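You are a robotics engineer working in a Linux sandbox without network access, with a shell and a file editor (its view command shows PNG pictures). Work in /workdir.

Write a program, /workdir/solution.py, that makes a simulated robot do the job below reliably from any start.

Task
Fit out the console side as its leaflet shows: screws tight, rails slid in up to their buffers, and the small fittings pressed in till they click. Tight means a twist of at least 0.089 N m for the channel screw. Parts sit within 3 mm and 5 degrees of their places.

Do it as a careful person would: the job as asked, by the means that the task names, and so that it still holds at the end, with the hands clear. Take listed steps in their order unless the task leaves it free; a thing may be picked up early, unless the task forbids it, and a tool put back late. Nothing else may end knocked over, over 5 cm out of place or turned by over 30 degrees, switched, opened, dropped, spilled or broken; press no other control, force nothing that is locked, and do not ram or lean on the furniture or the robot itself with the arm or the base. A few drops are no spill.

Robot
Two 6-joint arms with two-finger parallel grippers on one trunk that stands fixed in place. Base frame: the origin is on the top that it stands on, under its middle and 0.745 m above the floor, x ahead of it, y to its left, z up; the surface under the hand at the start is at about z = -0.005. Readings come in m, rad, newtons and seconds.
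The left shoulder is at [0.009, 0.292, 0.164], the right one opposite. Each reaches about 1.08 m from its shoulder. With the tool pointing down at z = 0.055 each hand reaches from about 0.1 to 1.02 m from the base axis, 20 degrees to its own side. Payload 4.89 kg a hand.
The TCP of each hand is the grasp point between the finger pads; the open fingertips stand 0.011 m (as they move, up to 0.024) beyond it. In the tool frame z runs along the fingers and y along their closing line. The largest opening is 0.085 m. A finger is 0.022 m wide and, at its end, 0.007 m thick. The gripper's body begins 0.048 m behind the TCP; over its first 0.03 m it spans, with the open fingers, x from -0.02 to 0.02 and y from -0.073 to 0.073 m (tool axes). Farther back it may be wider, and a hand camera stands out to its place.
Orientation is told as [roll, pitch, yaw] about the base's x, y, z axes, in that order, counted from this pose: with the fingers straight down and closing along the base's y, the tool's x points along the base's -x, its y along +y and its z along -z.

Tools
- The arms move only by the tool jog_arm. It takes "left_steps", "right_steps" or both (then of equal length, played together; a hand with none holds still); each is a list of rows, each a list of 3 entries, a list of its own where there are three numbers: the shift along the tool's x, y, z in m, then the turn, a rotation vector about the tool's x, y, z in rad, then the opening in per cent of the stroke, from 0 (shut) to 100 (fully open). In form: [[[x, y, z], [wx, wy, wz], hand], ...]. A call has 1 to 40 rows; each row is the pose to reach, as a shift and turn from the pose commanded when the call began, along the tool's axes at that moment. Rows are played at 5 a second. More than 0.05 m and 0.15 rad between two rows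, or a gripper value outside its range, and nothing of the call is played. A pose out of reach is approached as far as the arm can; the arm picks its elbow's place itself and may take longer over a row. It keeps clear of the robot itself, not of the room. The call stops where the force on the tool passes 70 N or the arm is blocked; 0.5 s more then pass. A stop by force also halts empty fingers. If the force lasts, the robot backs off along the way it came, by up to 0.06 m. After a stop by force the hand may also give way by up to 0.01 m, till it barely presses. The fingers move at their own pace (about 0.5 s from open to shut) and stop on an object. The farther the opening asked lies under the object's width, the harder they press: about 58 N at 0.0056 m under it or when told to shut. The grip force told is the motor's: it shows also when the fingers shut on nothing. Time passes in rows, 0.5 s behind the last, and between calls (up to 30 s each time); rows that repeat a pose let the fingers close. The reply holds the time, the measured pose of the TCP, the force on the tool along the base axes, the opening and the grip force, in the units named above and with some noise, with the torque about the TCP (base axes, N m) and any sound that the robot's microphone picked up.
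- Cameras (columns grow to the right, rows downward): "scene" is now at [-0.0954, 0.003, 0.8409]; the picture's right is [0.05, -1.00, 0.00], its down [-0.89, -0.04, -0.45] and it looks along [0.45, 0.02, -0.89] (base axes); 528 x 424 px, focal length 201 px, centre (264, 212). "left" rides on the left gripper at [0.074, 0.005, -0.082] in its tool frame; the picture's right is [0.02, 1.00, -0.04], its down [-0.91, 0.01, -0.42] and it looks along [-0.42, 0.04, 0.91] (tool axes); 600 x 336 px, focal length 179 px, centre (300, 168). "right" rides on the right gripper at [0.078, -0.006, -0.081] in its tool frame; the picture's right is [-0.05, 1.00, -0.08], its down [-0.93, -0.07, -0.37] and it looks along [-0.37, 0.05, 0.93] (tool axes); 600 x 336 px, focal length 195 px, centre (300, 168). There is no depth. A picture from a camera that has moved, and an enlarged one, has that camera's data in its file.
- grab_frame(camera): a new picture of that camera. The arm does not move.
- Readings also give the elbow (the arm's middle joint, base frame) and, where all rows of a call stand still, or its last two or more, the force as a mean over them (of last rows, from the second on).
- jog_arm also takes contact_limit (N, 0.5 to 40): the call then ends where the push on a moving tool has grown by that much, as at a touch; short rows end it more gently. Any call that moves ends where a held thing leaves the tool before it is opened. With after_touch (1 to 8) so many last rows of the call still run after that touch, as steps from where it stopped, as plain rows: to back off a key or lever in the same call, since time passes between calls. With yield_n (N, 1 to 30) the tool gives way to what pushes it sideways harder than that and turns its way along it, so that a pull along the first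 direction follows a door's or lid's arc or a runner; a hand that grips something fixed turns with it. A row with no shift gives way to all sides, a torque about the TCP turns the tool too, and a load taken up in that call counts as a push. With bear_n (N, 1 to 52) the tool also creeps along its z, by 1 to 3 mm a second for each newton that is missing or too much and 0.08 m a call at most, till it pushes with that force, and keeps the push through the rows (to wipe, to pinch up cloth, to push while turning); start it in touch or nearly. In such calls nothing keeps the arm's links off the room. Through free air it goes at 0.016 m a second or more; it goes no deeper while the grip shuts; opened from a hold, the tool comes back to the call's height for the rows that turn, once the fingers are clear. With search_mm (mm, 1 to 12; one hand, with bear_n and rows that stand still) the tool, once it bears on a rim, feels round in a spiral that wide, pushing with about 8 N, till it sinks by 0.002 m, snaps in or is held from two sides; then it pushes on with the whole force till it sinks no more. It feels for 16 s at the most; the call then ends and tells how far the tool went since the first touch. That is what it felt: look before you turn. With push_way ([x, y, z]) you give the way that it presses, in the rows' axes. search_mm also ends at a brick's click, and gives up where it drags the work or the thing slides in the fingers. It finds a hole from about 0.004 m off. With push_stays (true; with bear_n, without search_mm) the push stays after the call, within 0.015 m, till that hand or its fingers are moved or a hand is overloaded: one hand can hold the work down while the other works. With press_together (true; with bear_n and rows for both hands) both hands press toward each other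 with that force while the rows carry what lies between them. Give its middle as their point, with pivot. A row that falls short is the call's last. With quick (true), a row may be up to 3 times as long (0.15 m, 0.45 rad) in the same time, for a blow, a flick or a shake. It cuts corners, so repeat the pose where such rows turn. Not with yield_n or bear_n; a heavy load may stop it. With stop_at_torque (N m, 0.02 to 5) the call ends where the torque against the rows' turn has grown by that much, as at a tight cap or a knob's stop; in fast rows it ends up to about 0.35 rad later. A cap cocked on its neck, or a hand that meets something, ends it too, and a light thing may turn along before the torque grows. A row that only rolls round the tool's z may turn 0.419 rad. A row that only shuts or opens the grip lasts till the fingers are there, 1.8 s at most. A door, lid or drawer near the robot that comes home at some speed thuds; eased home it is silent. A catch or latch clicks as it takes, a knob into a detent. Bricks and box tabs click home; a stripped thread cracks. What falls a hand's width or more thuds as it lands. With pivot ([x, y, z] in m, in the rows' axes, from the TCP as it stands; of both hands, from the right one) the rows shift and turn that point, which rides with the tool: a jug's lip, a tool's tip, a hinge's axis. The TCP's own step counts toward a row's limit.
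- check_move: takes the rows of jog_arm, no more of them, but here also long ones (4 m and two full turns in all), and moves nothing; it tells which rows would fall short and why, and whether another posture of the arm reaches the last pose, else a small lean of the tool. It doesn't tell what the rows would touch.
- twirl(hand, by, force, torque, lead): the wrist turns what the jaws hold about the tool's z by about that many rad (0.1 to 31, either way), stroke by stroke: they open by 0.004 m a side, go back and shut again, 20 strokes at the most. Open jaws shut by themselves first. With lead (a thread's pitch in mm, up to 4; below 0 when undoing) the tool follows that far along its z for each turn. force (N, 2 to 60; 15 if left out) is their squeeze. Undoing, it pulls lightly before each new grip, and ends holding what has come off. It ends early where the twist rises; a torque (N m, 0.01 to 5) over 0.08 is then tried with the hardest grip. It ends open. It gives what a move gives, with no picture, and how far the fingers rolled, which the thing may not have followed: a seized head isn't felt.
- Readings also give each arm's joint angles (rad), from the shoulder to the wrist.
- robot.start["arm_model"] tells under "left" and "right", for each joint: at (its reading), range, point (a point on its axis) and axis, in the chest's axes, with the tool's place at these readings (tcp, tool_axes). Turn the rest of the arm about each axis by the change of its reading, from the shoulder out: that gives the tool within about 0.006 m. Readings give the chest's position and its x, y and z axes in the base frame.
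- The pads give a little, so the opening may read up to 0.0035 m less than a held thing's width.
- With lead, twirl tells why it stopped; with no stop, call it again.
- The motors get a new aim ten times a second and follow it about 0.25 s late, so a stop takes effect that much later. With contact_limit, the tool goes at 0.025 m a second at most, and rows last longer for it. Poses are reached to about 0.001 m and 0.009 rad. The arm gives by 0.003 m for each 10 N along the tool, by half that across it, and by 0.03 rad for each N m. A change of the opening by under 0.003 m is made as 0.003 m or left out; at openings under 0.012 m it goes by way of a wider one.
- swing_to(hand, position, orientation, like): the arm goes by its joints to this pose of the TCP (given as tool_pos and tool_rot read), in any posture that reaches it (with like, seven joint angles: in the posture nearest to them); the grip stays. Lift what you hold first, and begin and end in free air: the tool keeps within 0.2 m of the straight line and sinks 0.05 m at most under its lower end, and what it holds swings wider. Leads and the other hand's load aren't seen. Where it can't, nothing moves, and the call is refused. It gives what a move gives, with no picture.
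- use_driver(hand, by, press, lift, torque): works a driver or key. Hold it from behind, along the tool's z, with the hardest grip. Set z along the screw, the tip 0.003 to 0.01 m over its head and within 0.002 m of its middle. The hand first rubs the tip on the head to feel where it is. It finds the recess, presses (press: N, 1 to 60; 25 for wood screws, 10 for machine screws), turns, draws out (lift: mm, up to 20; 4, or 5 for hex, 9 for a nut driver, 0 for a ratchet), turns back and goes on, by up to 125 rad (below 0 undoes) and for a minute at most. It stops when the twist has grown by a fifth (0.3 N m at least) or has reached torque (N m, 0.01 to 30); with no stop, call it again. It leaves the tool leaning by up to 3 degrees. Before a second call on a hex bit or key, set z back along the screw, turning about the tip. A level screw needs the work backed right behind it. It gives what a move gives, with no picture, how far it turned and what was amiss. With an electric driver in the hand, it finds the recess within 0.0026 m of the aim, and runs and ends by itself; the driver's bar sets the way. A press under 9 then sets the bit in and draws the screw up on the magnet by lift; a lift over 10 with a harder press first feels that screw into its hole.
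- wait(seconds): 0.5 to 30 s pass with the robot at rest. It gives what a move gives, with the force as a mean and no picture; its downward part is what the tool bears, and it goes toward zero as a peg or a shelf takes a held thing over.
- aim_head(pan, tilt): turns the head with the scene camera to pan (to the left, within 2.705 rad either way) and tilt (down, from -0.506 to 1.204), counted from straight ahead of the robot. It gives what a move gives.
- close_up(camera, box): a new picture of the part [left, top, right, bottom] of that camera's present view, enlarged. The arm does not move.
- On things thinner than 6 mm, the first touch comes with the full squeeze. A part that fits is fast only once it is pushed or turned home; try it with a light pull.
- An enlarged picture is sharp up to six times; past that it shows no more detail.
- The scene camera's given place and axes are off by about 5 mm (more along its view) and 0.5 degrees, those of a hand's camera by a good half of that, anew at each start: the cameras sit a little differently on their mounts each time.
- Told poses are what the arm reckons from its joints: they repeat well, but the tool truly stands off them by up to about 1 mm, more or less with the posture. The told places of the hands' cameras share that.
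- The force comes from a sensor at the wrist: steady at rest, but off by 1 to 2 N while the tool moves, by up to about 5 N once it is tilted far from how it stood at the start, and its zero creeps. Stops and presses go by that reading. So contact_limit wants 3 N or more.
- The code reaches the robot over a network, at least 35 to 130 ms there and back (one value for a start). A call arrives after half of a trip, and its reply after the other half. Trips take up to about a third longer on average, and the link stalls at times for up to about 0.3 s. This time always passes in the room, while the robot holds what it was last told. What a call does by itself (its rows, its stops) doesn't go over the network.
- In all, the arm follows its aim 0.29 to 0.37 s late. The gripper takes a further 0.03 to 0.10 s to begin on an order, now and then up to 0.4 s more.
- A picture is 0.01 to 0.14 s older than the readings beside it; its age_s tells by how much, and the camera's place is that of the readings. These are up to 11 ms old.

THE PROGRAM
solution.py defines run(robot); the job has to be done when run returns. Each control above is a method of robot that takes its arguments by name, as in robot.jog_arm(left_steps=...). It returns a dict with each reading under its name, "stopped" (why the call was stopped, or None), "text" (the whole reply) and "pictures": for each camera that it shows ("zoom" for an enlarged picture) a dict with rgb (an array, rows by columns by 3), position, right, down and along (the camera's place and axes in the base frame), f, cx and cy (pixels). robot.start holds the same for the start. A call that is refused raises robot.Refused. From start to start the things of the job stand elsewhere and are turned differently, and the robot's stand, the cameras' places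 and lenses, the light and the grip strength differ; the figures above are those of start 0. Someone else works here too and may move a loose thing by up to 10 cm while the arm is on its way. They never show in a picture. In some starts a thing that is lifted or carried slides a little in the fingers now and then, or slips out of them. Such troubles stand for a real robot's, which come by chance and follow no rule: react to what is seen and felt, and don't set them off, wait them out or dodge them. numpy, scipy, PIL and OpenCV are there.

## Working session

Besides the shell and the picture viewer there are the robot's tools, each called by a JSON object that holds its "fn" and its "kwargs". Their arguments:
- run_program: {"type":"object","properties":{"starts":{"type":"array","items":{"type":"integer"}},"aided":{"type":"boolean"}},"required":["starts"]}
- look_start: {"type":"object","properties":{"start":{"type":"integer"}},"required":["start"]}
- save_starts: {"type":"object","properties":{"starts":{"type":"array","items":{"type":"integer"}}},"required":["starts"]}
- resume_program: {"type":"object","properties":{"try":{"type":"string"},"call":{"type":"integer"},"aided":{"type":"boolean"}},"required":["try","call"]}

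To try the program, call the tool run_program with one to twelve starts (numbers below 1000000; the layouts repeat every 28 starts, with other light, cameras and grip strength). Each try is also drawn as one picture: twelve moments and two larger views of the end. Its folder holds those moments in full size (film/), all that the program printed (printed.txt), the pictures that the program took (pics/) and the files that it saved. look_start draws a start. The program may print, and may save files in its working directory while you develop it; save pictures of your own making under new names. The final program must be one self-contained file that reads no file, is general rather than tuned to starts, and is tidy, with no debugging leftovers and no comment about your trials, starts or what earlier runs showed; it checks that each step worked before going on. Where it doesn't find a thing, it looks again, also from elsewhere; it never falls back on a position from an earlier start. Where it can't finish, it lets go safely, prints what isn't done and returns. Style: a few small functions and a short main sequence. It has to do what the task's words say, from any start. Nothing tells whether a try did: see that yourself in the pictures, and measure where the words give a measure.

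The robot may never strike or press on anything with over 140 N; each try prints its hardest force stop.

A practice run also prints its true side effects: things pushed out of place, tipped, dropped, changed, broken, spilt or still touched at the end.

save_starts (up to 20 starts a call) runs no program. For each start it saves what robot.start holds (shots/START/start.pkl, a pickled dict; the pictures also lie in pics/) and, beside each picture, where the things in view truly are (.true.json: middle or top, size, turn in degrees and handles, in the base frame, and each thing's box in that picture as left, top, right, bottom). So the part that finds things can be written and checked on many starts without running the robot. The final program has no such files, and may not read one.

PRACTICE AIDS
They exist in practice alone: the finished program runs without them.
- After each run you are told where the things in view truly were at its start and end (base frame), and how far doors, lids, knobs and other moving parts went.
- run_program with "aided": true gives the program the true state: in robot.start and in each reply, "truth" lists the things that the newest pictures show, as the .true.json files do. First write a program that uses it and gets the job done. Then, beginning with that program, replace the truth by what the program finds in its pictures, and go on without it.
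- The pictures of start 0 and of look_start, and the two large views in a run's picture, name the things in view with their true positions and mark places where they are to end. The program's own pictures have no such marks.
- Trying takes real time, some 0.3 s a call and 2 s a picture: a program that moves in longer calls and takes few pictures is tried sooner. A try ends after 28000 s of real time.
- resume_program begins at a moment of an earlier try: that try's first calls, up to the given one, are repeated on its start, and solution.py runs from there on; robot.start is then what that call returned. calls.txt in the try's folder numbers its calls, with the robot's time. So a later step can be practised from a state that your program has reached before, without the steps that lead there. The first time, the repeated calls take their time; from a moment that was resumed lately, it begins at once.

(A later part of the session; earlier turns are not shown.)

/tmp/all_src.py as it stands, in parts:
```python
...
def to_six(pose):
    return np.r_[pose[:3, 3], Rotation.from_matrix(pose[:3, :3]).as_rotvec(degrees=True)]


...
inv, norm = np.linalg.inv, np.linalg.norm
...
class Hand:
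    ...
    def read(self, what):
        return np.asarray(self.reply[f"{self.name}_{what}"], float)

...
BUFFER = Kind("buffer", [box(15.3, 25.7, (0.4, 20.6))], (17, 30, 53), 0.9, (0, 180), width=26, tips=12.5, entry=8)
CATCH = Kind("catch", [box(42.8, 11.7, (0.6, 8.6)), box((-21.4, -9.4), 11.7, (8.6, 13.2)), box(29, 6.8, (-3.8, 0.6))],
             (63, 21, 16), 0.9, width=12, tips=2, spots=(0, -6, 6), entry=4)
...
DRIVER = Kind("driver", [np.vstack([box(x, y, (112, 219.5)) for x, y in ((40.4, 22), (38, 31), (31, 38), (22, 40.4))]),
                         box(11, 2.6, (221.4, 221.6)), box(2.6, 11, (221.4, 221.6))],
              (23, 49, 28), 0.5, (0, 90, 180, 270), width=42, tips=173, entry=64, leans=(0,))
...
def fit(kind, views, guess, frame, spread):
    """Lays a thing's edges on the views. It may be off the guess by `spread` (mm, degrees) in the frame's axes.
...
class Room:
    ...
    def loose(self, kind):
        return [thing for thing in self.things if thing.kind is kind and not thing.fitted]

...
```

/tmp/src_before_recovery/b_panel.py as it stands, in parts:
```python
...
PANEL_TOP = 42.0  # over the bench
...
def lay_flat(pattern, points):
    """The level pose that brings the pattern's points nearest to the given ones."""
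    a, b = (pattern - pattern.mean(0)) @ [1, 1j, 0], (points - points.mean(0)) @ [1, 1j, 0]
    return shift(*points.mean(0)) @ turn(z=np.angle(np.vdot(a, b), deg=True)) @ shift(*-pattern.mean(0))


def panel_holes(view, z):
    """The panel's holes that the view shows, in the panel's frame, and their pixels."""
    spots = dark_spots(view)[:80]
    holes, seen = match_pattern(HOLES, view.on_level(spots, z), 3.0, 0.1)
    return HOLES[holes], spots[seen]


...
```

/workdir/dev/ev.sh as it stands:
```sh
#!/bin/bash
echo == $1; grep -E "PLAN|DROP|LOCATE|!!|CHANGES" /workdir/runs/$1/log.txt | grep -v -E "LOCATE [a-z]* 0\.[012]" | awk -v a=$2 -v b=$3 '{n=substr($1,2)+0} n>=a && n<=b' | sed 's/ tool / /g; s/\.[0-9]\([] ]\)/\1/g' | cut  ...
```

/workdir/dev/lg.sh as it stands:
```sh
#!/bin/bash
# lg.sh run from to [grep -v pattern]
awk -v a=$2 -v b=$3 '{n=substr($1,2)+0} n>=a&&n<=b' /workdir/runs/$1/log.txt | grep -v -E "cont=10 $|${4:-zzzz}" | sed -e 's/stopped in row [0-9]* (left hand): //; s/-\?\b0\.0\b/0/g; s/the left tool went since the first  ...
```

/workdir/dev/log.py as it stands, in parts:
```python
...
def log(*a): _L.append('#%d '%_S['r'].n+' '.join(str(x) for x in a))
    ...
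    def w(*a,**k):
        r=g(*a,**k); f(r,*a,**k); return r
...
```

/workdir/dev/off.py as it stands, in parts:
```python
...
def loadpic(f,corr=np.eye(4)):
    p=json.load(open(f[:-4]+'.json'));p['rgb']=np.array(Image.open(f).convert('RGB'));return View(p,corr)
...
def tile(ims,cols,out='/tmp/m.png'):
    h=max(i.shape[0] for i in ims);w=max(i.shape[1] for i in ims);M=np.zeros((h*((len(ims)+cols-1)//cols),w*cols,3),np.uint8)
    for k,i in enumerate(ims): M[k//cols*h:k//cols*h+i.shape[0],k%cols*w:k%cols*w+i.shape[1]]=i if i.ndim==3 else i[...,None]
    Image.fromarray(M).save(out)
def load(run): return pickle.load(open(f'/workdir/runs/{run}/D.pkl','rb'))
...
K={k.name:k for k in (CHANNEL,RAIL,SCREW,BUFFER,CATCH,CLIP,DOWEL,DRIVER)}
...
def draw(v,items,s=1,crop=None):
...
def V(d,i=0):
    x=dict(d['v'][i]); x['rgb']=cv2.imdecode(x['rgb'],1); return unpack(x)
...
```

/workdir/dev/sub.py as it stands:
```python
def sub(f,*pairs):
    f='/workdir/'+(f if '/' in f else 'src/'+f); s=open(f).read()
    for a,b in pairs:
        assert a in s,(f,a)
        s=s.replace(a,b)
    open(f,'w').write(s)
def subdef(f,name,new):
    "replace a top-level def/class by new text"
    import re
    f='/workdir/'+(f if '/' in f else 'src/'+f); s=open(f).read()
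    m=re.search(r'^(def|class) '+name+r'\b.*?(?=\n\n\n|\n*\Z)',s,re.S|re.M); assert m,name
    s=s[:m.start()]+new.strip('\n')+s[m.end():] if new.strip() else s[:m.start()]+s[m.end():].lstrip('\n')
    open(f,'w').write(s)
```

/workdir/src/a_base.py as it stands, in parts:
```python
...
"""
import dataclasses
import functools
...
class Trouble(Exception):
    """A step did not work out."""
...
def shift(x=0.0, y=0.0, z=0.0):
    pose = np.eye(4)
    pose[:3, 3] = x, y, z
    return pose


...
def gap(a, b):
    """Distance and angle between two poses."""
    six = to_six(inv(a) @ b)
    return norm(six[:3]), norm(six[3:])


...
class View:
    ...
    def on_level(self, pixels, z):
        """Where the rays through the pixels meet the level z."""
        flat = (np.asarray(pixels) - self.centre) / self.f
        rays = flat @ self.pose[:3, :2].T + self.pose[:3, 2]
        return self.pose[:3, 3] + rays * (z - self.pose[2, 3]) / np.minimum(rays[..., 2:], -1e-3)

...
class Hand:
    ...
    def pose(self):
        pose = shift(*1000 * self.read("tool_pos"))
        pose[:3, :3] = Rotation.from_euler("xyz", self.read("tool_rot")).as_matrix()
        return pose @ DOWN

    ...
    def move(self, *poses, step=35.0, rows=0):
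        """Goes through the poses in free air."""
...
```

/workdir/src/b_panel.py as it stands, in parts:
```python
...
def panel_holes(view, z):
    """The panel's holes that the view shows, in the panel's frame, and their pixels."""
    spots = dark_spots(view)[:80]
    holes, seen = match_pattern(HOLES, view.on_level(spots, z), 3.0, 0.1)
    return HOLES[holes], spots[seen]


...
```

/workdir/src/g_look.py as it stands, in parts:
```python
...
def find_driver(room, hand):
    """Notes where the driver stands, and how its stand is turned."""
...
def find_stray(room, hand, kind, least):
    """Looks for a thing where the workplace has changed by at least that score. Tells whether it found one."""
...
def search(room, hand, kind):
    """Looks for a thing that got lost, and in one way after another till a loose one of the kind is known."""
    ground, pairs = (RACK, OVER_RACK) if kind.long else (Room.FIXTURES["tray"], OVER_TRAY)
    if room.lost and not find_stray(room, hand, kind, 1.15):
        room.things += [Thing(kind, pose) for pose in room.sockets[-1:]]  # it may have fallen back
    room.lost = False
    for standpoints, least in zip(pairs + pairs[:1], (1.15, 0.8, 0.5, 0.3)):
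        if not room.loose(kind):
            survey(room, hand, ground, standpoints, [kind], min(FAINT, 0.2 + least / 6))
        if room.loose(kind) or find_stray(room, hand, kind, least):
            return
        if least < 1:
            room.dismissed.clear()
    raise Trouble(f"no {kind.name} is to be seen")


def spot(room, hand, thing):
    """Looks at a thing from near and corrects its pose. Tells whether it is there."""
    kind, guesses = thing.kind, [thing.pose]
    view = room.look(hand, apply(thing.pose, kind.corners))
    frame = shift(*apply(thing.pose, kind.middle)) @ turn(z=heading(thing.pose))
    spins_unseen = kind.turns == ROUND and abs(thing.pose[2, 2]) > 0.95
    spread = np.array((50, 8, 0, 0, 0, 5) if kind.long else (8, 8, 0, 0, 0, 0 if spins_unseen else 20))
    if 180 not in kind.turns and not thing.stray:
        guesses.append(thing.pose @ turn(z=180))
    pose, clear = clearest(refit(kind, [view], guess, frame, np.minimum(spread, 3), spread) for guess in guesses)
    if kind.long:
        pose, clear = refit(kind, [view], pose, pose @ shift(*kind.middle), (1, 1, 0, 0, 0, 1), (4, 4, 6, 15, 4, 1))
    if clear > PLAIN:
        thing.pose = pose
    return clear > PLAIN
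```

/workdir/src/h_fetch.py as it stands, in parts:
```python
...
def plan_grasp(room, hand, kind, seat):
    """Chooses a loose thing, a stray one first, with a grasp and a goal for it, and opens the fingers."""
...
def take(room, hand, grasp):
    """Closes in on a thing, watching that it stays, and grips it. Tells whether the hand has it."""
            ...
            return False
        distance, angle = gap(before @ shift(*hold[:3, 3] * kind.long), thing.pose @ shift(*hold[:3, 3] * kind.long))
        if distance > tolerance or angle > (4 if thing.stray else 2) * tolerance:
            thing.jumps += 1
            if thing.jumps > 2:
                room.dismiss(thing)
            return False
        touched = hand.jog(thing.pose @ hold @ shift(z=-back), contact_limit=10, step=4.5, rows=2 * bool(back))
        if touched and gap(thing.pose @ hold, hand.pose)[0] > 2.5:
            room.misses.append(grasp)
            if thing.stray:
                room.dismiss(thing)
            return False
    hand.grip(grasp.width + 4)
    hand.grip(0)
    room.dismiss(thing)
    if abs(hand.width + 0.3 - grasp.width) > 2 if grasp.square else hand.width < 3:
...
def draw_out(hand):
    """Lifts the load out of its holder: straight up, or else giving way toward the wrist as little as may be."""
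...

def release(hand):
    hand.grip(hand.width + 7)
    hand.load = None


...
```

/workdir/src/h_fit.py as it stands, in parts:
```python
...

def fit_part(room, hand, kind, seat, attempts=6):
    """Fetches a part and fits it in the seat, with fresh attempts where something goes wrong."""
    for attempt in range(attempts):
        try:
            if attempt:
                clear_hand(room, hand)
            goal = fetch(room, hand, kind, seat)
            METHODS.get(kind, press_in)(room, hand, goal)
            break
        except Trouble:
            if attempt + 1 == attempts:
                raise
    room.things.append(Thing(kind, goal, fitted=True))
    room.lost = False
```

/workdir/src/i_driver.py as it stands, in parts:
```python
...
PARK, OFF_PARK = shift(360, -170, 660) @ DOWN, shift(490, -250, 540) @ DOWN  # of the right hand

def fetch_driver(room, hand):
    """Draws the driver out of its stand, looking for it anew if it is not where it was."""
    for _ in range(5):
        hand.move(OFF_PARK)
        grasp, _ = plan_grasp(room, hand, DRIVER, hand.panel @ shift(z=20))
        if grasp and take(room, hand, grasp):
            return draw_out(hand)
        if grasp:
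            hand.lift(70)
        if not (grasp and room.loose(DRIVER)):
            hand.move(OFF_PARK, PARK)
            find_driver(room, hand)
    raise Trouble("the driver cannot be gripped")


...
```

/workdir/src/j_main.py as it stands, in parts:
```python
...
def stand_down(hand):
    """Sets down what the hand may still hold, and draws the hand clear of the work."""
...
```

```bash
cd /workdir && cat > /tmp/a.py <<'E'
exec(open('dev/off.py').read())
D=load('056_start68')
ims=[]
for n in (744,746,1365,1367,755,757):
    ds=[d for d in D if d.get('n')==n and 'v' in d]
    if not ds: continue
    d=ds[-1]; v=V(d); k=K[d['kind']]
    near=[fit(k,[v],d['guess'],d['frame'],np.multiply(d['spread'][0],s)) for s in (.35,1)]
    print(n,[(round(q,2),to_six(inv(d['guess'])@P)[:2].round(1)) for P,q in near],d['q'])
    ims.append(draw(v,[(k,d['guess'],'g'),(k,d['P'],'P')],s=1))
tile(ims[:4],2)
pickle.dump([d for d in D if d.get('n',0)<1500],open('runs/056_start68/D.pkl','wb'))
E
python3 /tmp/a.py
```

```text
744 [(0.71, array([-1. , -0.5])), (0.71, array([-1. , -0.4]))] 0.7091972891514619
746 [(0.79, array([0.9, 0.1])), (0.79, array([0.9, 0. ]))] 0.9288209893778183
1365 [(0.72, array([-1. , -0.2])), (0.72, array([-1. , -0.2]))] 0.7165747763740531
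1367 [(0.84, array([ 1.5, -0.2])), (0.84, array([ 1.5, -0.2]))] 0.9371515862379771
755 [(0.51, array([-1.7,  1.7])), (0.51, array([-2.1,  1.7]))] 0.5095035525583694
757 [(0.53, array([-1.3,  1.5])), (0.5, array([-1.3,  1.5]))] 1.1198970302939415
```

View /tmp/m.png

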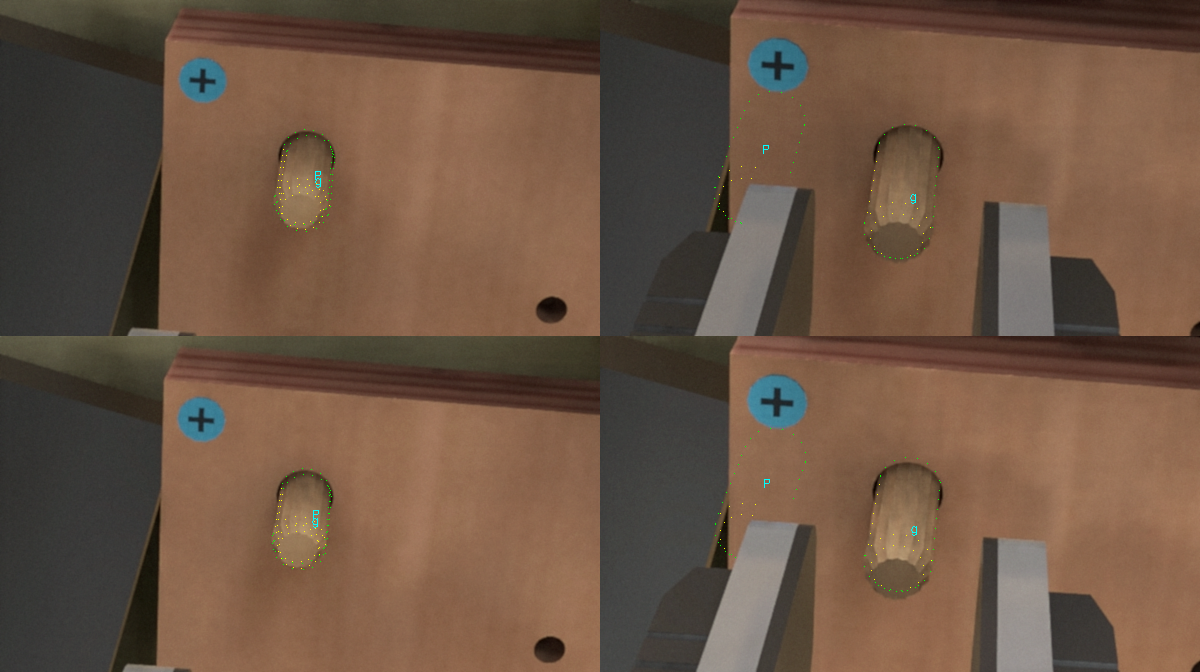

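```bash
cd /workdir && cat > /tmp/b.py <<'E'
import re,glob,collections,math
for f in sorted(glob.glob('runs/04[2-9]_*/log.txt')+glob.glob('runs/05*/log.txt')):
    for l in open(f):
        g=re.match(r'#(\d+) +spot (\w+) (\S+) \[(.*?)\] (true\[(.*?)\]t(\d+))?',l)
        if not g or int(g[1])>1400: continue
        s=list(map(float,g[4].split())); d=math.hypot(*s[:2]); q=float(g[3])
        t=list(map(float,g[6].split())) if g[5] else None
        e=math.hypot(*t[:2]) if t else -1
        if q>.5 and (d>3 or 2<e<25): print(f[5:16],g[1],g[2],q,'moved %.0f'%d,'err %.1f'%e,'t',g[7])
E
python3 /tmp/b.py | awk '{k[$3]=k[$3] " | " substr($1,1,3) "_" substr($1,10) "#" $2 " q" $4 " m" $6 " e" $8 " t" $10} END{for(i in k) print i, k[i]}'; dev/ev.sh 056_start65 330 470; dev/ev.sh 056_start65 600 1300;  dev/ev.sh 056_start56 820 1050
```

```text
channel  | 042_1/#118 q0.92 m25 e24.8 t0 | 042_13#95 q0.57 m2 e2.5 t0 | 042_4/#106 q0.92 m24 e25.1 t0 | 042_7/#124 q1.21 m25 e24.3 t16 | 046_12#78 q0.54 m2 e2.8 t0 | 046_12#103 q0.53 m2 e2.5 t0 | 046_16#101 q1.17 m24 e24.3 t0 | 046_17#98 q0.55 m2 e2.5 t0 | 046_36#76 q0.58 m1 e2.1 t0 | 046_36#112 q0.56 m7 e8.8 t0 | 046_39#94 q0.62 m2 e2.5 t0 | 046_41#95 q0.79 m9 e9.8 t0 | 047_2/#100 q0.6 m1 e2.2 t0 | 048_3/#119 q0.56 m2 e2.0 t0 | 050_0/#92 q0.64 m2 e2.0 t0 | 050_0/#297 q0.92 m25 e25.2 t0 | 051_0/#168 q0.92 m25 e25.1 t0 | 051_12#88 q0.52 m2 e3.1 t0 | 051_17#108 q0.56 m2 e2.6 t0 | 052_19#98 q0.92 m26 e25.1 t0 | 053_13#106 q0.55 m1 e2.1 t0 | 053_15#123 q0.54 m2 e2.2 t0 | 053_16#88 q1.0 m24 e23.7 t0 | 053_16#111 q0.58 m2 e2.1 t0 | 053_16#113 q1.07 m25 e24.6 t0 | 053_2/#107 q0.7 m47 e46.2 t0 | 053_2/#148 q0.79 m9 e9.7 t0 | 053_32#117 q0.65 m24 e24.7 t0 | 053_36#87 q0.59 m1 e2.0 t0 | 053_36#123 q0.54 m8 e8.6 t0 | 055_33#124 q0.83 m9 e9.0 t0 | 055_60#116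 q0.86 m9 e9.8 t0 | 055_60#118 q0.77 m1 e2.0 t0 | 056_57#125 q0.83 m9 e10.0 t0 | 056_65#86 q0.69 m1 e2.9 t0 | 056_65#124 q0.72 m1 e2.1 t0 | 056_66#88 q0.8 m44 e42.5 t0 | 056_66#149 q0.75 m2 e2.6 t0 | 056_70#86 q0.66 m2 e2.3 t0 | 056_73#146 q0.7 m10 e10.1 t0 | 056_73#148 q0.53 m8 e8.4 t0
driver  | 042_1/#266 q0.92 m4 e1.8 t0 | 042_14#238 q0.85 m1 e2.1 t0 | 042_7/#233 q0.96 m3 e-1.0 tNone | 042_8/#226 q0.82 m3 e1.7 t0 | 046_12#216 q0.83 m1 e2.2 t0 | 046_36#219 q0.93 m3 e1.1 t0 | 052_19#268 q0.91 m4 e0.8 t0 | 053_16#246 q0.89 m4 e1.7 t0 | 053_3/#250 q0.93 m4 e1.4 t0 | 053_36#250 q0.95 m3 e1.4 t0 | 056_56#266 q0.95 m4 e1.5 t0 | 056_57#302 q0.9 m5 e1.1 t0 | 056_61#263 q0.97 m4 e1.6 t0 | 056_65#261 q0.88 m0 e2.0 t0 | 056_68#257 q0.97 m3 e1.9 t0 | 056_68#259 q0.88 m0 e2.3 t0 | 056_70#275 q0.97 m1 e2.2 t0 | 056_72#250 q0.92 m0 e2.1 t0 | 056_74#286 q0.9 m4 e0.6 t0
buffer  | 049_6/#581 q0.67 m18 e7.6 t180 | 049_6/#586 q0.61 m2 e9.2 t180 | 049_6/#588 q0.59 m3 e12.5 t180 | 049_6/#593 q0.58 m3 e9.9 t180 | 049_6/#595 q0.61 m2 e12.1 t180 | 056_65#359 q0.78 m15 e3.1 t90 | 056_65#365 q0.93 m1 e2.7 t90 | 056_65#367 q0.89 m0 e2.4 t90
dowel  | 046_15#707 q1.2 m1 e3.9 t16 | 046_15#709 q1.1 m0 e3.8 t16 | 046_15#766 q0.61 m5 e287.3 t0 | 046_15#768 q0.64 m3 e284.1 t0 | 046_15#824 q0.69 m3 e283.8 t0 | 046_15#829 q0.54 m3 e286.8 t0 | 046_15#852 q0.59 m3 e286.6 t0 | 046_15#866 q0.58 m3 e286.6 t0 | 046_15#882 q0.67 m3 e284.1 t0 | 046_16#615 q0.61 m11 e395.6 t90 | 046_16#622 q0.66 m3 e393.9 t90 | 046_16#627 q0.58 m3 e397.0 t90 | 046_16#629 q0.67 m3 e393.5 t90 | 046_16#634 q0.58 m3 e396.8 t90 | 046_16#641 q0.57 m3 e396.8 t90 | 046_16#643 q0.67 m3 e393.9 t90 | 046_16#648 q0.57 m3 e397.1 t90 | 046_16#650 q0.67 m3 e394.0 t90 | 046_16#655 q0.6 m3 e396.9 t90 | 046_16#657 q0.68 m3 e393.8 t90 | 046_16#662 q0.51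 m3 e397.1 t90 | 046_16#664 q0.73 m3 e394.0 t90 | 046_16#669 q0.53 m3 e397.1 t90 | 046_16#671 q0.65 m3 e393.8 t90 | 046_16#685 q0.68 m3 e393.8 t90 | 046_16#690 q0.56 m3 e396.8 t90 | 046_16#692 q0.65 m4 e393.3 t90 | 046_16#699 q0.63 m3 e396.5 t90 | 046_16#713 q0.58 m3 e396.7 t90 | 046_16#722 q0.68 m3 e393.6 t90 | 046_16#727 q0.59 m3 e396.6 t90 | 046_16#736 q0.7 m3 e393.4 t90 | 046_16#741 q0.64 m4 e396.9 t90 | 046_16#743 q0.71 m3 e393.5 t90 | 046_16#748 q0.63 m3 e396.8 t90 | 046_16#757 q0.68 m3 e393.6 t90 | 046_16#778 q0.68 m3 e393.7 t90 | 046_16#785 q0.61 m3 e396.8 t90 | 046_16#787 q0.69 m3 e393.8 t90 | 046_16#792 q0.52 m3 e396.9 t90 | 046_16#813 q0.62 m3 e397.2 t90 | 046_16#815 q0.71 m3 e393.8 t90 | 046_16#820 q0.63 m3 e397.1 t90 | 046_16#822 q0.66 m3 e393.8 t90 | 046_16#827 q0.57 m3 e397.0 t90 | 046_16#829 q0.68 m3 e394.0 t90 | 046_16#848 q0.61 m3 e396.7 t90 | 046_16#857 q0.67 m3 e393.8 t90 | 046_16#862 q0.59 m3 e397.0 t90 | 046_16#864 q0.7 m3 e393.9 t90 | 046_16#871 q0.63 m3 e397.0 t90 | 046_16#873 q0.66 m3 e394.0 t90 | 046_16#878 q0.64 m3 e397.1 t90 | 046_16#880 q0.65 m3 e393.8 t90 | 046_16#885 q0.56 m3 e396.8 t90 | 046_16#887 q0.64 m3 e393.9 t90 | 046_16#892 q0.58 m3 e397.1 t90 | 046_16#894 q0.66 m3 e394.0 t90 | 046_16#936 q0.67 m3 e393.9 t90 | 046_16#943 q0.7 m3 e393.8 t90 | 049_11#1342 q0.69 m5 e161.0 t0 | 049_11#1344 q0.65 m4 e157.3 t0 | 049_6/#800 q0.73 m0 e19.6 t0 | 049_6/#806 q0.75 m1 e19.1 t0 | 049_6/#808 q0.63 m0 e19.6 t0 | 049_6/#867 q1.59 m3 e43.1 t0 | 049_6/#897 q0.64 m1 e15.6 t0 | 049_6/#902 q0.71 m0 e15.1 t0 | 049_6/#904 q0.66 m0 e14.9 t0 | 049_6/#909 q0.69 m0 e15.8 t0 | 049_6/#911 q0.7 m0 e15.9 t0 | 049_6/#999 q0.67 m1 e21.6 t0 | 049_6/#1001 q0.66 m0 e21.9 t0 | 051_7/#907 q2.25 m11 e20.1 t90 | 051_7/#1065 q0.67 m11 e215.3 t90 | 051_7/#1072 q0.67 m4 e210.0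 t90 | 051_7/#1077 q0.74 m4 e213.5 t90 | 051_7/#1079 q0.68 m4 e210.1 t90 | 051_7/#1107 q0.69 m9 e219.6 t90 | 051_7/#1149 q0.7 m12 e215.0 t90 | 051_7/#1156 q0.69 m4 e210.0 t90 | 051_7/#1161 q0.74 m4 e213.5 t90 | 051_7/#1163 q0.72 m4 e210.0 t90 | 051_7/#1191 q0.68 m12 e214.7 t90 | 051_7/#1198 q0.66 m5 e208.7 t90 | 051_7/#1203 q0.73 m4 e212.3 t90 | 051_7/#1205 q0.64 m4 e208.7 t90 | 051_7/#1277 q0.75 m11 e215.2 t90 | 051_7/#1284 q0.69 m4 e209.4 t90 | 051_7/#1289 q0.71 m4 e212.9 t90 | 051_7/#1291 q0.65 m4 e209.4 t90 | 051_7/#1319 q0.77 m9 e219.4 t90 | 051_7/#1361 q0.65 m9 e219.5 t90 | 051_7/#1368 q0.66 m3 e88.4 t91 | 054_15#812 q0.8 m24 e362.3 t0 | 054_15#817 q0.82 m23 e366.4 t0 | 056_56#875 q0.89 m10 e8.5 t90 | 056_56#897 q1.22 m9 e1.2 t90 | 056_65#964 q0.8 m3 e0.8 t0 | 056_65#1020 q0.61 m19 e-1.0 tNone | 056_65#1028 q0.56 m5 e-1.0 tNone | 056_65#1034 q0.53 m3 e-1.0 tNone | 056_65#1050 q0.8 m26 e-1.0 tNone | 056_68#746 q0.93 m18 e17.8 t0 | 056_68#755 q0.51 m3 e15.7 t0 | 056_68#757 q1.12 m28 e31.8 t0 | 056_68#1367 q0.94 m18 e17.6 t0 | 056_68#1376 q0.52 m3 e15.7 t0 | 056_68#1378 q0.93 m20 e23.3 t0 | 056_68#1395 q0.72 m9 e28.3 t0 | 056_74#878 q0.97 m3 e0.7 t0
catch  | 042_4/#430 q0.61 m7 e6.6 t0 | 051_17#456 q0.94 m0 e2.2 t171
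rail  | 042_1/#392 q0.6 m3 e3.4 t0 | 042_10#350 q1.03 m4 e0.4 t18 | 042_10#357 q0.52 m3 e2.4 t0 | 042_4/#358 q0.55 m3 e3.1 t0 | 042_4/#361 q0.57 m4 e3.6 t0 | 042_4/#402 q0.61 m3 e2.9 t4 | 042_7/#337 q0.54 m4 e2.9 t0 | 042_7/#339 q0.55 m2 e2.0 t0 | 042_7/#367 q0.53 m3 e2.7 t0 | 042_7/#369 q0.63 m3 e2.3 t0 | 046_12#336 q0.55 m2 e3.1 t0 | 046_12#338 q0.63 m3 e3.3 t0 | 046_12#365 q0.59 m3 e3.0 t0 | 046_12#367 q0.68 m3 e3.4 t0 | 046_15#326 q0.58 m3 e2.8 t0 | 046_15#351 q0.55 m3 e3.3 t0 | 046_15#353 q0.63 m2 e2.8 t0 | 046_16#332 q0.54 m2 e2.7 t0 | 046_16#334 q0.61 m3 e3.1 t0 | 046_16#359 q0.54 m4 e3.4 t0 | 046_16#361 q0.83 m51 e50.6 t0 | 046_17#353 q0.59 m4 e4.0 t0 | 046_17#355 q0.62 m3 e3.6 t0 | 046_18#381 q0.53 m3 e2.0 t0 | 046_18#383 q0.61 m3 e2.7 t0 | 046_18#408 q0.55 m2 e2.3 t0 | 046_18#410 q0.68 m3 e2.9 t0 | 046_32#373 q0.55 m4 e3.2 t0 | 046_32#413 q0.56 m3 e2.6 t4 | 046_41#371 q0.53 m3 e2.7 t0 | 046_41#373 q0.57 m3 e2.6 t0 | 046_41#410 q0.53 m3 e2.4 t0 | 046_41#412 q0.57 m3 e2.4 t0 | 047_2/#226 q0.53 m2 e3.4 t0 | 047_2/#228 q0.61 m2 e2.3 t0 | 047_2/#262 q0.55 m4 e1.9 t0 | 047_2/#292 q0.52 m2 e3.0 t0 | 047_2/#294 q0.59 m3 e2.7 t0 | 050_0/#882 q1.24 m7 e0.1 t0 | 050_0/#882 q0.54 m6 e2.4 t0 | 050_0/#887 q0.55 m3 e2.4 t0 | 050_0/#889 q0.6 m3 e3.2 t0 | 051_0/#262 q0.52 m3 e2.5 t0 | 051_0/#264 q0.6 m3 e3.4 t0 | 051_0/#331 q0.52 m2 e2.1 t0 | 051_0/#333 q0.59 m3 e2.9 t0 | 051_12#260 q0.57 m2 e3.1 t0 | 051_12#262 q0.63 m3 e3.3 t0 | 051_12#355 q0.6 m3 e3.4 t0 | 051_12#357 q0.65 m3 e2.9 t0 | 051_17#272 q0.59 m4 e3.6 t0 | 051_17#274 q0.61 m4 e3.7 t0 | 051_17#354 q0.54 m3 e2.2 t0 | 051_7/#246 q0.53 m3 e2.8 t0 | 051_7/#248 q0.59 m2 e2.0 t0 | 051_7/#316 q0.54 m3 e3.3 t0 | 051_7/#318 q0.62 m3 e2.9 t0 | 052_19#416 q0.57 m3 e2.4 t0 | 052_19#456 q0.54 m3 e2.9 t0 | 053_13#423 q0.55 m3 e3.1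 t0 | 053_13#453 q0.51 m3 e3.4 t0 | 053_15#592 q0.55 m3 e3.2 t0 | 053_15#594 q0.63 m3 e2.9 t0 | 053_15#620 q0.51 m3 e3.3 t0 | 053_15#622 q0.61 m2 e2.6 t0 | 053_16#389 q0.55 m3 e3.4 t0 | 053_16#391 q0.61 m3 e2.9 t0 | 053_16#420 q0.54 m4 e3.3 t0 | 053_16#422 q0.85 m51 e50.7 t0 | 053_2/#422 q0.53 m2 e3.4 t0 | 053_2/#424 q0.55 m3 e3.4 t0 | 053_2/#453 q0.52 m3 e3.2 t0 | 053_2/#455 q0.58 m3 e3.0 t0 | 053_32#419 q0.54 m4 e3.2 t0 | 053_32#454 q0.57 m2 e2.3 t4 | 053_36#386 q0.55 m3 e3.7 t0 | 053_36#453 q0.56 m3 e4.4 t0 | 053_39#508 q0.51 m3 e3.2 t0 | 053_42#412 q0.53 m4 e2.8 t0 | 053_42#440 q0.55 m3 e2.9 t0 | 053_42#442 q0.58 m4 e3.5 t0 | 054_15#377 q0.53 m3 e3.3 t0 | 054_15#379 q0.63 m3 e3.2 t0 | 054_15#409 q0.61 m3 e3.1 t0 | 055_33#410 q0.53 m2 e3.0 t0 | 055_33#412 q0.59 m2 e2.2 t0 | 055_33#441 q0.57 m3 e2.9 t0 | 055_33#443 q0.61 m2 e2.0 t0 | 055_33#469 q0.56 m3 e2.8 t0 | 055_33#471 q0.63 m2 e2.2 t0 | 055_43#388 q0.57 m3 e2.5 t0 | 055_43#390 q0.63 m3 e3.2 t0 | 055_43#420 q0.6 m2 e2.6 t0 | 055_43#422 q0.64 m3 e2.9 t0 | 055_60#483 q0.57 m3 e3.5 t0 | 055_60#485 q0.7 m3 e3.7 t0 | 055_60#536 q0.57 m2 e2.3 t4 | 056_56#417 q0.56 m2 e2.3 t0 | 056_56#452 q0.51 m3 e2.1 t0 | 056_57#446 q0.54 m3 e3.7 t0 | 056_57#448 q0.68 m3 e3.9 t0 | 056_57#477 q0.53 m3 e3.6 t0 | 056_57#479 q0.63 m3 e3.8 t0 | 056_61#411 q0.56 m3 e3.6 t0 | 056_61#413 q0.61 m2 e2.7 t0 | 056_61#442 q0.54 m3 e3.2 t0 | 056_61#444 q0.61 m2 e2.5 t0 | 056_63#404 q0.54 m3 e2.9 t0 | 056_63#433 q0.51 m3 e2.6 t0 | 056_63#435 q0.55 m3 e2.7 t0 | 056_65#573 q0.53 m2 e2.3 t0 | 056_65#575 q0.64 m3 e3.2 t0 | 056_65#605 q0.57 m2 e3.0 t0 | 056_65#607 q0.67 m3 e3.5 t0 | 056_66#423 q0.51 m3 e3.5 t0 | 056_66#425 q0.58 m3 e3.7 t0 | 056_66#454 q0.71 m2 e3.3 t18 | 056_66#454 q1.13 m4 e0.7 t18 | 056_68#395 q0.54 m2 e2.8 t0 | 056_68#426 q0.51 m4 e3.2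 t0 | 056_68#428 q0.59 m3 e2.9 t0 | 056_70#441 q0.52 m4 e3.4 t0 | 056_70#443 q0.55 m3 e3.1 t0 | 056_72#397 q0.52 m3 e3.3 t0 | 056_72#428 q0.53 m3 e3.3 t0 | 056_73#433 q0.56 m3 e2.9 t0 | 056_73#435 q0.67 m3 e3.1 t0 | 056_73#472 q0.6 m3 e2.1 t0 | 056_74#463 q0.52 m4 e2.3 t0 | 056_74#465 q0.54 m4 e2.7 t0 | 056_74#494 q0.54 m3 e2.6 t0 | 056_74#496 q0.58 m4 e3.1 t0
screw  | 042_13#520 q0.64 m7 e304.3 t0 | 046_42#235 q0.91 m13 e4.7 t180 | 046_42#265 q1.09 m9 e1.6 t180 | 046_42#284 q0.67 m7 e195.1 t0 | 046_42#302 q1.12 m8 e1.5 t180 | 049_11#252 q0.9 m1 e6.0 t78 | 049_11#254 q0.81 m0 e6.0 t78 | 049_11#849 q1.02 m1 e5.7 t78 | 049_11#851 q0.93 m0 e5.9 t78 | 053_15#313 q0.51 m4 e10.9 t2 | 053_15#320 q0.56 m8 e19.8 t2 | 053_15#373 q0.95 m4 e2.5 t18 | 053_15#375 q1.01 m0 e2.4 t18
== 056_start65
#340 !! STOP stopped in row 4 (left hand): the held thing left the tool; the commanded pose is now the measured one
#340 !! TROUBLE the left arm was stopped in row 4 (left hand): the held thing left the tool; the commanded pose is n
#353 CHANGES 0.8[231 -18 -21]
#356 PLAN buffer at [221 -24 -26 0 -5] [221 -24 10 0 -5] c2 w26 goal [92 -45 3 0 0] [92 -45 39 0 0]
#359 !! not taken buffer w36 True
#362 PLAN buffer at [236 -20 -26 0 9] [236 -20 10 0 9] c1 w26 goal [92 -45 3 0 0] [92 -45 39 0 0]
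#396 !! TROUBLE the buffer does not click in
#407 CHANGES 2.4[82 -46 12] 0.4[216 -23 -21]
#416 LOCATE buffer 0.66 [93 -47 19 115 174] true[0 0 -0 -95]t66
#437 PLAN buffer at [93 -47 18 115 174] [89 -47 38 1 -6] c242 w26 goal [127 -81 8 90 -135] [131 -77 27 25 45]
#461 LOCATE buffer 0.90 [127 -80 8 90 -135] true[0 0 1 -20]t90
#466 PLAN buffer at [112 -95 8 90 45] [133 -74 24 60 45] c224 w26 goal [221 -24 -26 0 -5] [237 -26 3 30 -5]
== 056_start65
#602 PLAN rail at [-326 125 -33 0 -12] [-341 129 -10 0 -12] c2 w38 goal [-30 45 2 0 -0] [-45 45 26 0 -0]
#614 !! STOP stopped in row 4 (left hand): the held thing left the tool; the commanded pose is now the measured one
#614 !! TROUBLE the left arm was stopped in row 4 (left hand): the held thing left the tool; the commanded pose is n
#627 CHANGES 1.2[-398 146 -37] 1.1[-310 43 -30] 0.8[-40 -45 5]
#636 LOCATE rail 1.32 [-327 127 -33 0 -14] true[0 -0 0 -0]t0
#639 PLAN rail at [-327 127 -33 0 -14] [-341 131 -10 0 -14] c3 w38 goal [-30 45 2 0 -0] [-45 45 26 0 -0]
#680 PLAN catch at [270 20 -26 0 -1] [270 20 -0 0 -1] c1 w12 goal [-80 -45 14 0 -0] [-80 -45 40 0 -0]
#702 PLAN catch at [360 20 -26 0 1] [360 20 -0 0 1] c1 w12 goal [-80 45 14 0 -0] [-80 45 40 0 -0]
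#740 PLAN clip at [330 -24 -26 0 -0] [330 -24 4 0 -0] c1 w16 goal [131 -45 0 0 90] [131 -45 30 0 90]
#772 PLAN clip at [395 -24 -26 0 -0] [395 -24 4 0 -0] c1 w16 goal [131 45 0 0 90] [131 45 30 0 90]
#811 PLAN dowel at [215 -114 -38 0 15] [215 -114 4 0 15] c0 w8 goal [-110 107 -12 0 15] [-110 107 30 0 15]
#841 PLAN dowel at [255 -114 -38 0 15] [255 -114 4 0 15] c0 w8 goal [0 107 -12 0 15] [0 107 30 0 15]
#873 PLAN dowel at [295 -114 -38 0 15] [295 -114 4 0 15] c0 w8 goal [110 107 -12 0 15] [110 107 30 0 15]
#896 PLAN dowel at [334 -114 -38 0 15] [334 -114 4 0 15] c0 w8 goal [-110 -107 -12 0 15] [-110 -107 30 0 15]
#929 PLAN dowel at [374 -114 -38 0 -0] [370 -114 5 10 180] c11 w8 goal [0 -107 -12 0 -0] [-4 -107 31 10 180]
#939 !! not taken dowel w18 False
#959 PLAN dowel at [418 -117 -38 0 105] [413 -97 2 38 105] c545 w8 goal [0 -107 -12 0 105] [-5 -88 28 38 105]
#1006 CHANGES 0.7[111 106 12] 0.6[251 -101 -21] 0.6[-102 102 12]
#1015 PLAN dowel at [340 6 -38 0 15] [340 6 4 0 15] c0 w8 goal [110 -107 -12 0 15] [110 -107 30 0 15]
#1020 !! not taken dowel w18 True
#1023 PLAN dowel at [354 20 -38 0 15] [354 20 4 0 15] c0 w8 goal [110 -107 -12 0 15] [110 -107 30 0 15]
#1028 !! not taken dowel w18 True
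#1031 PLAN dowel at [359 19 -38 0 15] [359 19 4 0 15] c0 w8 goal [110 -107 -12 0 15] [110 -107 30 0 15]
#1036 !! not taken dowel w18 False
#1045 PLAN dowel at [310 42 -38 0 15] [310 42 4 0 15] c0 w8 goal [110 -107 -12 0 15] [110 -107 30 0 15]
#1050 !! not taken dowel w18 True
#1053 PLAN dowel at [329 61 -38 0 15] [329 61 4 0 15] c0 w8 goal [110 -107 -12 0 15] [110 -107 30 0 15]
#1062 !! not taken dowel w18 False
#1078 CHANGES 0.7[110 107 12] 0.7[211 -104 -21] 0.6[-103 103 5]
#1087 PLAN dowel at [341 2 -38 0 15] [341 2 4 0 15] c0 w8 goal [110 -107 -12 0 15] [110 -107 30 0 15]
#1096 !! not taken dowel w18 False
#1105 PLAN dowel at [311 42 -38 0 15] [311 42 4 0 15] c0 w8 goal [110 -107 -12 0 15] [110 -107 30 0 15]
#1114 !! not taken dowel w18 False
#1123 PLAN dowel at [193 -3 -38 0 15] [193 -3 4 0 15] c0 w8 goal [110 -107 -12 0 15] [110 -107 30 0 15]
#1132 !! not taken dowel w18 False
#1148 PLAN dowel at [436 -98 -38 0 -45] [430 -92 5 20 135] c25 w8 goal [110 -107 -12 0 -45] [104 -101 31 20 135]
#1157 !! not taken dowel w18 False
#1173 CHANGES 0.7[110 107 12] 0.6[250 -101 -21] 0.6[-102 102 12]
#1188 CHANGES 0.7[110 107 12] 0.6[251 -101 -21] 0.6[-103 103 12]
#1197 PLAN dowel at [374 -114 -38 0 -30] [371 -112 5 10 150] c14 w8 goal [110 -107 -12 0 -30] [106 -105 31 10 150]
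== 056_start56
#832 !! STOP stopped in row 15 (left hand): the held thing left the tool; the commanded pose is now the measured one
#832 !! TROUBLE the left arm was stopped in row 15 (left hand): the held thing left the tool; the commanded pose is 
#845 CHANGES 2.1[183 -98 -30] 0.9[245 -107 -21] 0.7[2 105 12]
#854 LOCATE dowel 0.68 [191 -93 -37 92 -121] true[-0 -0 -0]t90
#870 PLAN dowel at [175 -119 -38 88 59] [182 -106 -17 0 -0] c393 w29 goal [131 -77 4 90 -135] [124 -92 24 15 -51]
#875 !! not taken dowel w37 True
#892 PLAN dowel at [191 -112 -38 88 91] [183 -98 -17 2 1] c305 w30 goal [131 -77 4 90 -135] [126 -94 25 0 135]
#897 !! not taken dowel w38 True
#914 PLAN dowel at [182 -100 -38 88 91] [182 -86 -17 2 1] c281 w30 goal [131 -77 4 90 -135] [124 -92 24 15 -45]
#919 !! not taken dowel w38 False
#929 CHANGES 2.3[183 -96 -23] 0.8[387 138 -30] 0.8[213 -104 -21]
#938 LOCATE dowel 0.74 [191 -93 -38 90 -121] true[-0 -0 -0]t90
#954 PLAN dowel at [191 -93 -38 90 -121] [186 -106 -16 15 -0] c472 w29 goal [131 -77 4 90 -135] [127 -93 25 29 -29]
#978 LOCATE dowel 1.83 [135 -90 4 89 166] true[-0 -0 0]t90
#980 PLAN dowel at [106 -83 4 91 -14] [136 -90 25 45 -14] c229 w8 goal [215 -114 -34 0 30] [196 -124 -3 46 -150]
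#1005 LOCATE dowel 0.82 [215 -113 -38 1 139] true[0 -0 1]t180
#1008 PLAN dowel at [215 -113 -38 1 14] [215 -114 4 1 14] c0 w8 goal [110 -107 -12 0 15] [110 -107 30 0 15]
```

```bash
cd /workdir && W=170 dev/lg.sh 056_start65 929 1000 | head -24; W=150 dev/lg.sh 056_start66 126 140; cat > /tmp/b.py <<'E'
import re,glob,collections,math
for f in sorted(glob.glob('runs/05[2-9]*/log.txt')):
    last={}
    for l in open(f):
        g=re.match(r'#(\d+) +spot (channel|rail) (\S+) \[(.*?)\] (true\[(.*?)\]t(\d+))?',l)
        if g: last[g[1]]=g
    for g in last.values():
        t=list(map(float,g[6].split())) if g[5] else [0,0,0,0]
        if float(g[3])<.8 or math.hypot(*t[:2])>2 or abs(t[3])>3: print(f[5:16],g[0])
E
python3 /tmp/b.py
```

```text
#929 PLAN dowel at [374 -114 -38 0 -0] tool [370 -114 5 10 180] c11 w8 goal [0 -107 -12 0 -0] tool [-4 -107 31 10 180]
#933 spot dowel 0.82 [0.5 -0.4 0 0 0 0] true[-0.2 -1.0 0]t0
#935 spot dowel 0.68 [0.6 -0.1 0 0 0 0] true[-0.9 -0.9 0]t0
#936 jog l [369.5 -114.9 12.8] F [0 -1 1] w18.0 cont=10 left hand out of reach, approached as far as the arm can: row 3 (row 3: the arm would meet the robot's body; short
#939 !! not taken dowel w18.0 False
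#959 PLAN dowel at [418 -117 -38 0 105] tool [413 -97 2 38 105] c545 w8 goal [0 -107 -12 0 105] tool [-5 -88 28 38 105]
#964 spot dowel 0.80 [2.6 2.3 0 0 0 0] true[-0.7 0.3 0]t0
#966 spot dowel 0.79 [0.4 0.2 0 0 0 0] true[-1.1 0.2 0]t0
#974 check_load dowel 0.83 [0 0 -0.3 0 0 0] true[-0.7 0 0.8]t0
#976 jog l [0.2 -107.4 -3.2] F [-1 -2 -3] w7.6 cont=5 touch
#976 height 8.8
#977 jog l [1.5 -107.1 -9.3] F [-0 -2 -0] w7.9 bear=10 sear=3 went: [0.001, -0.0018, -0.0064] | it sank and bears again, or is held from two sides
#978 jog l [1.2 -107.3 -9.4] F [-0 -3 9] w7.6 bear=10 
#979 jog l [1.2 -107.6 -9.9] F [-2 0 20] w7.6 bear=20 
#985 jog l [0.1 -106.2 46.9] F [1 -2 1] w0.0 cont=6 touch
#986 jog l [-0.1 -106.5 46.6] F [2 -1 10] w0.0 bear=10 
#987 jog l [-0.1 -106.2 46.4] F [0 0 19] w0.0 bear=20 
#988 jog l [-0.4 -105.9 45.1] F [0 -0 30] w0.0 bear=30 
#989 jog l [-0.6 -107.0 40.8] F [0 3 42] w0.0 bear=40 heard: snap
#991 PART dowel
#997 find dowel 0.65[374 -114] 0.53[335 -114] 0.50[295 -114] 0.47[414 -113] 0.47[255 -113] 0.40[215 -113] 0.33[277 16] 0.32[436 -98] 0.32[401 -26]
#997 find dowel 0.64[375 -114] 0.61[295 -114] 0.60[255 -113] 0.57[335 -114] 0.52[215 -113] 0.45[414 -113] 0.37[348 17] 0.36[264 16] 0.35[405 -23]
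#128 PLAN channel at [-332 -129 -33 0 -6] tool [-271 -136 -8 30 -6] c44 w45 goal [-21 45 0 0 -0] tool [40 45 25 30 -0]
#132 spot channel 1.51 [0.2 1.2 0 0 0 0] true[1.1 -0.7 0.2 0.2]t0
#132 spot channel 0.74 [0.3 -1.3 0 0 0 0] true[-1.6 0.9 0.2 -179.9]t0
#132 spot channel 1.51 [0 0 0 0 0 0] true[1.1 -0.7 0.2 0.2]t0
#134 spot channel 0.04 [-0.4 0.2 0 0 0 3.0] true[2.7 67.1 0.2 -7.9]t0
#134 spot channel 0.07 [3.4 1.9 0 0 0 1.3] true[-3.7 -69.1 0.2 173.8]t0
#134 spot channel 0.07 [0.1 0.2 0 0 0 0.2] true[-4.0 -69.3 0.2 173.7]t0
#134 !! not taken channel w55.4 False
056_start66 #134   spot channel 0.07 [0.1 0.2 -0.0 0.0 0.0 0.2] true[-4.0 -69.3 0.2 173.7]t0
```

```bash
cd /workdir && cat > /tmp/b.py <<'E'
import re,glob,collections,math
n=0
for f in sorted(glob.glob('runs/04[126]_*/log.txt')+glob.glob('runs/05[2-9]*/log.txt')):
    n+=1
    for l in open(f):
        g=re.match(r'#(\d+) PLAN (\w+) at \[(.*?)\]',l)
        if g: p=g
        g=re.match(r'#(\d+) +jog (.) \[(.*?)\].*row (\d+).*held thing left',l)
        if g:
            a=list(map(float,p[3].split())); b=list(map(float,g[3].split()))
            print(f[5:16],p[2],'calls',int(g[1])-int(p[1]),'row',g[4],'dxy %.0f dz %.0f'%(math.hypot(a[0]-b[0],a[1]-b[1]),b[2]-a[2]))
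print(n)
E
python3 /tmp/b.py
```

```text
046_start16 dowel calls 12 row 18 dxy 369 dz 71
046_start39 channel calls 12 row 5 dxy 26 dz 83
046_start42 screw calls 12 row 16 dxy 288 dz 72
053_start13 rail calls 13 row 6 dxy 48 dz 84
053_start13 dowel calls 12 row 6 dxy 77 dz 71
053_start15 screw calls 27 row 22 dxy 1 dz 18
053_start15 clip calls 12 row 10 dxy 146 dz 70
053_start16 dowel calls 12 row 12 dxy 241 dz 70
053_start36 rail calls 13 row 6 dxy 59 dz 84
053_start39 channel calls 12 row 6 dxy 64 dz 83
053_start39 channel calls 12 row 5 dxy 28 dz 83
053_start42 dowel calls 12 row 19 dxy 392 dz 71
055_start33 rail calls 12 row 4 dxy 10 dz 84
055_start60 channel calls 12 row 6 dxy 47 dz 83
056_start56 dowel calls 11 row 5 dxy 1 dz 22
056_start56 dowel calls 13 row 15 dxy 297 dz 72
056_start57 catch calls 12 row 5 dxy 29 dz 75
056_start65 buffer calls 12 row 4 dxy 37 dz 65
056_start65 rail calls 12 row 4 dxy 3 dz 84
056_start68 catch calls 12 row 20 dxy 357 dz 59
056_start68 clip calls 12 row 8 dxy 82 dz 71
056_start68 dowel calls 12 row 10 dxy 170 dz 70
056_start74 buffer calls 12 row 12 dxy 140 dz 51
056_start74 dowel calls 12 row 8 dxy 120 dz 72
46
```

```bash
cd /workdir && cat dev/sub.py && cat > /tmp/e.py <<'E'
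exec(open('dev/sub.py').read())
sub('b_panel.py',("3.0, 0.1)","3.0, 0.22)"))
sub('g_look.py',("""    spread = np.array((50, 8, 0, 0, 0, 5) if kind.long else (8, 8, 0, 0, 0, 0 if spins_unseen else 20))
""","""    doubt = 3 if thing.stray or spins_unseen else 8  # these were found from more than one side
    spread = np.array((50, 8, 0, 0, 0, 5) if kind.long else (doubt, doubt, 0, 0, 0, 0 if spins_unseen else 20))
"""),
("not find_stray(room, hand, kind, 1.15):","not find_stray(room, hand, kind, 0.6 if kind in (BUFFER, CATCH) else 1.15):"))
sub('h_fetch.py',("        if touched and gap(thing.pose @ hold, hand.pose)[0] > 2.5:","        if (touched or not back) and gap(thing.pose @ hold, hand.pose)[0] > 2.5:"))
sub('h_fit.py',('''def fit_part(room, hand, kind, seat, attempts=6):
    """Fetches a part and fits it in the seat, with fresh attempts where something goes wrong."""
''','''def fit_part(room, hand, kind, seat, attempts=6, seconds=1000):
    """Fetches a part and fits it in the seat, with fresh attempts where something goes wrong."""
    deadline = hand.reply["time"] + seconds
'''),("            if attempt + 1 == attempts:","            if attempt + 1 == attempts or hand.reply[\"time\"] > deadline:"))
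subdef('i_driver.py','fetch_driver','''def fetch_driver(room, hand):
    """Draws the driver out of its stand, looking for it anew if it is not where it was or slips back."""
    for _ in range(5):
        hand.move(OFF_PARK)
        grasp, _ = plan_grasp(room, hand, DRIVER, hand.panel @ shift(z=20))
        with contextlib.suppress(Trouble):
            if grasp and take(room, hand, grasp):
                return draw_out(hand)
        stand_down(hand)
        if not (grasp and room.loose(DRIVER)):
            hand.move(OFF_PARK, PARK)
            find_driver(room, hand)
    raise Trouble("the driver cannot be gripped")
''')
sub('a_base.py',("import dataclasses","import contextlib\nimport dataclasses"))
sub('j_main.py',("""        release(hand)
    if hand.pose""","""        release(hand)
    hand.load = None
    if hand.pose"""))
E
python3 /tmp/e.py && ./build.sh && cat > /tmp/a.py <<'E'
exec(open('dev/off.py').read())
for run in sorted(glob.glob('runs/05[356]_*')):
    r=run+'/pics/'
    view=loadpic(sorted(glob.glob(r+'00*_zoom.png'))[0]); z=PANEL_TOP-5
    holes,pixels=panel_holes(view,z)
    stretch = np.sqrt(view.on_level(pixels, z).var(0).sum() / holes.var(0).sum())
    panel = lay_flat(holes, view.on_level(pixels, view.pose[2, 3] + (z - view.pose[2, 3]) / stretch))
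    o=[];S=[]
    for f in sorted(glob.glob(r+'0*_right.png'))[1:9]:
        v=loadpic(f); h,p=panel_holes(v,panel[2,3]); w=v.on_level(p,panel[2,3])
        o.append(len(h)*int(gap(lay_flat(h,w),panel)[1]<5)); S.append(np.sqrt(w.var(0).sum()/h.var(0).sum()))
    print(run[5:],len(holes),o,'%.2f'%np.median(S))
E
python3 /tmp/a.py; awk '{print $2,$3}' runs/056_start68/calls.txt | cut -d'(' -f1 | awk '{print $NF}' | sort | uniq -c | sort -rn | head -4; sed -n 3000,3001p runs/056_start68/calls.txt | cut -c1-150
```

```text
def sub(f,*pairs):
    f='/workdir/'+(f if '/' in f else 'src/'+f); s=open(f).read()
    for a,b in pairs:
        assert a in s,(f,a)
        s=s.replace(a,b)
    open(f,'w').write(s)
def subdef(f,name,new):
    "replace a top-level def/class by new text"
    import re
    f='/workdir/'+(f if '/' in f else 'src/'+f); s=open(f).read()
    m=re.search(r'^(def|class) '+name+r'\b.*?(?=\n\n\n|\n*\Z)',s,re.S|re.M); assert m,name
    s=s[:m.start()]+new.strip('\n')+s[m.end():] if new.strip() else s[:m.start()]+s[m.end():].lstrip('\n')
    open(f,'w').write(s)
053_start11 18 [15, 13, 11, 12, 13, 12, 16, 11] 1.04
053_start13 18 [12, 16, 12, 11, 14, 13, 16, 12] 1.06
053_start15 18 [15, 16, 11, 13, 13, 14, 16, 11] 0.98
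053_start16 18 [17, 14, 14, 14, 14, 13, 17, 12] 0.98
053_start2 18 [11, 16, 14, 15, 11, 15, 17, 12] 0.99
053_start3 18 [15, 17, 12, 12, 15, 13, 17, 11] 1.00
053_start32 18 [15, 13, 12, 12, 15, 14, 17, 11] 1.04
053_start36 18 [13, 13, 11, 13, 12, 14, 16, 10] 1.02
053_start39 18 [11, 14, 13, 12, 12, 15, 16, 11] 1.01
053_start42 16 [15, 16, 15, 12, 11, 14, 14, 10] 1.01
055_start33 18 [16, 16, 14, 14, 15, 17, 15, 15] 0.92
055_start43 18 [16, 17, 13, 14, 13, 15, 16, 14] 0.99
055_start60 18 [15, 16, 12, 12, 15, 14, 16, 12] 1.00
056_start56 18 [15, 16, 15, 12, 16, 15, 15, 14] 0.98
056_start57 18 [12, 16, 12, 13, 15, 14, 16, 12] 0.93
056_start61 18 [11, 16, 10, 12, 13, 12, 10, 5] 1.01
056_start62 18 [14, 14, 9, 12, 12, 13, 14, 10] 1.11
056_start63 18 [13, 14, 14, 13, 14, 12, 15, 13] 1.02
056_start65 18 [15, 17, 13, 12, 14, 14, 16, 13] 0.93
056_start66 18 [15, 13, 12, 12, 15, 13, 15, 13] 0.98
056_start68 18 [16, 15, 15, 13, 14, 15, 14, 14] 1.00
056_start70 18 [18, 17, 14, 15, 11, 16, 17, 11] 1.07
056_start72 18 [17, 15, 15, 14, 11, 14, 16, 12] 0.99
056_start73 18 [12, 13, 12, 11, 13, 15, 14, 9] 1.03
056_start74 18 [14, 14, 14, 12, 14, 15, 17, 13] 1.01
  14442 s
3000 3348.8 s check_move
3001 3349.0 s check_move
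```

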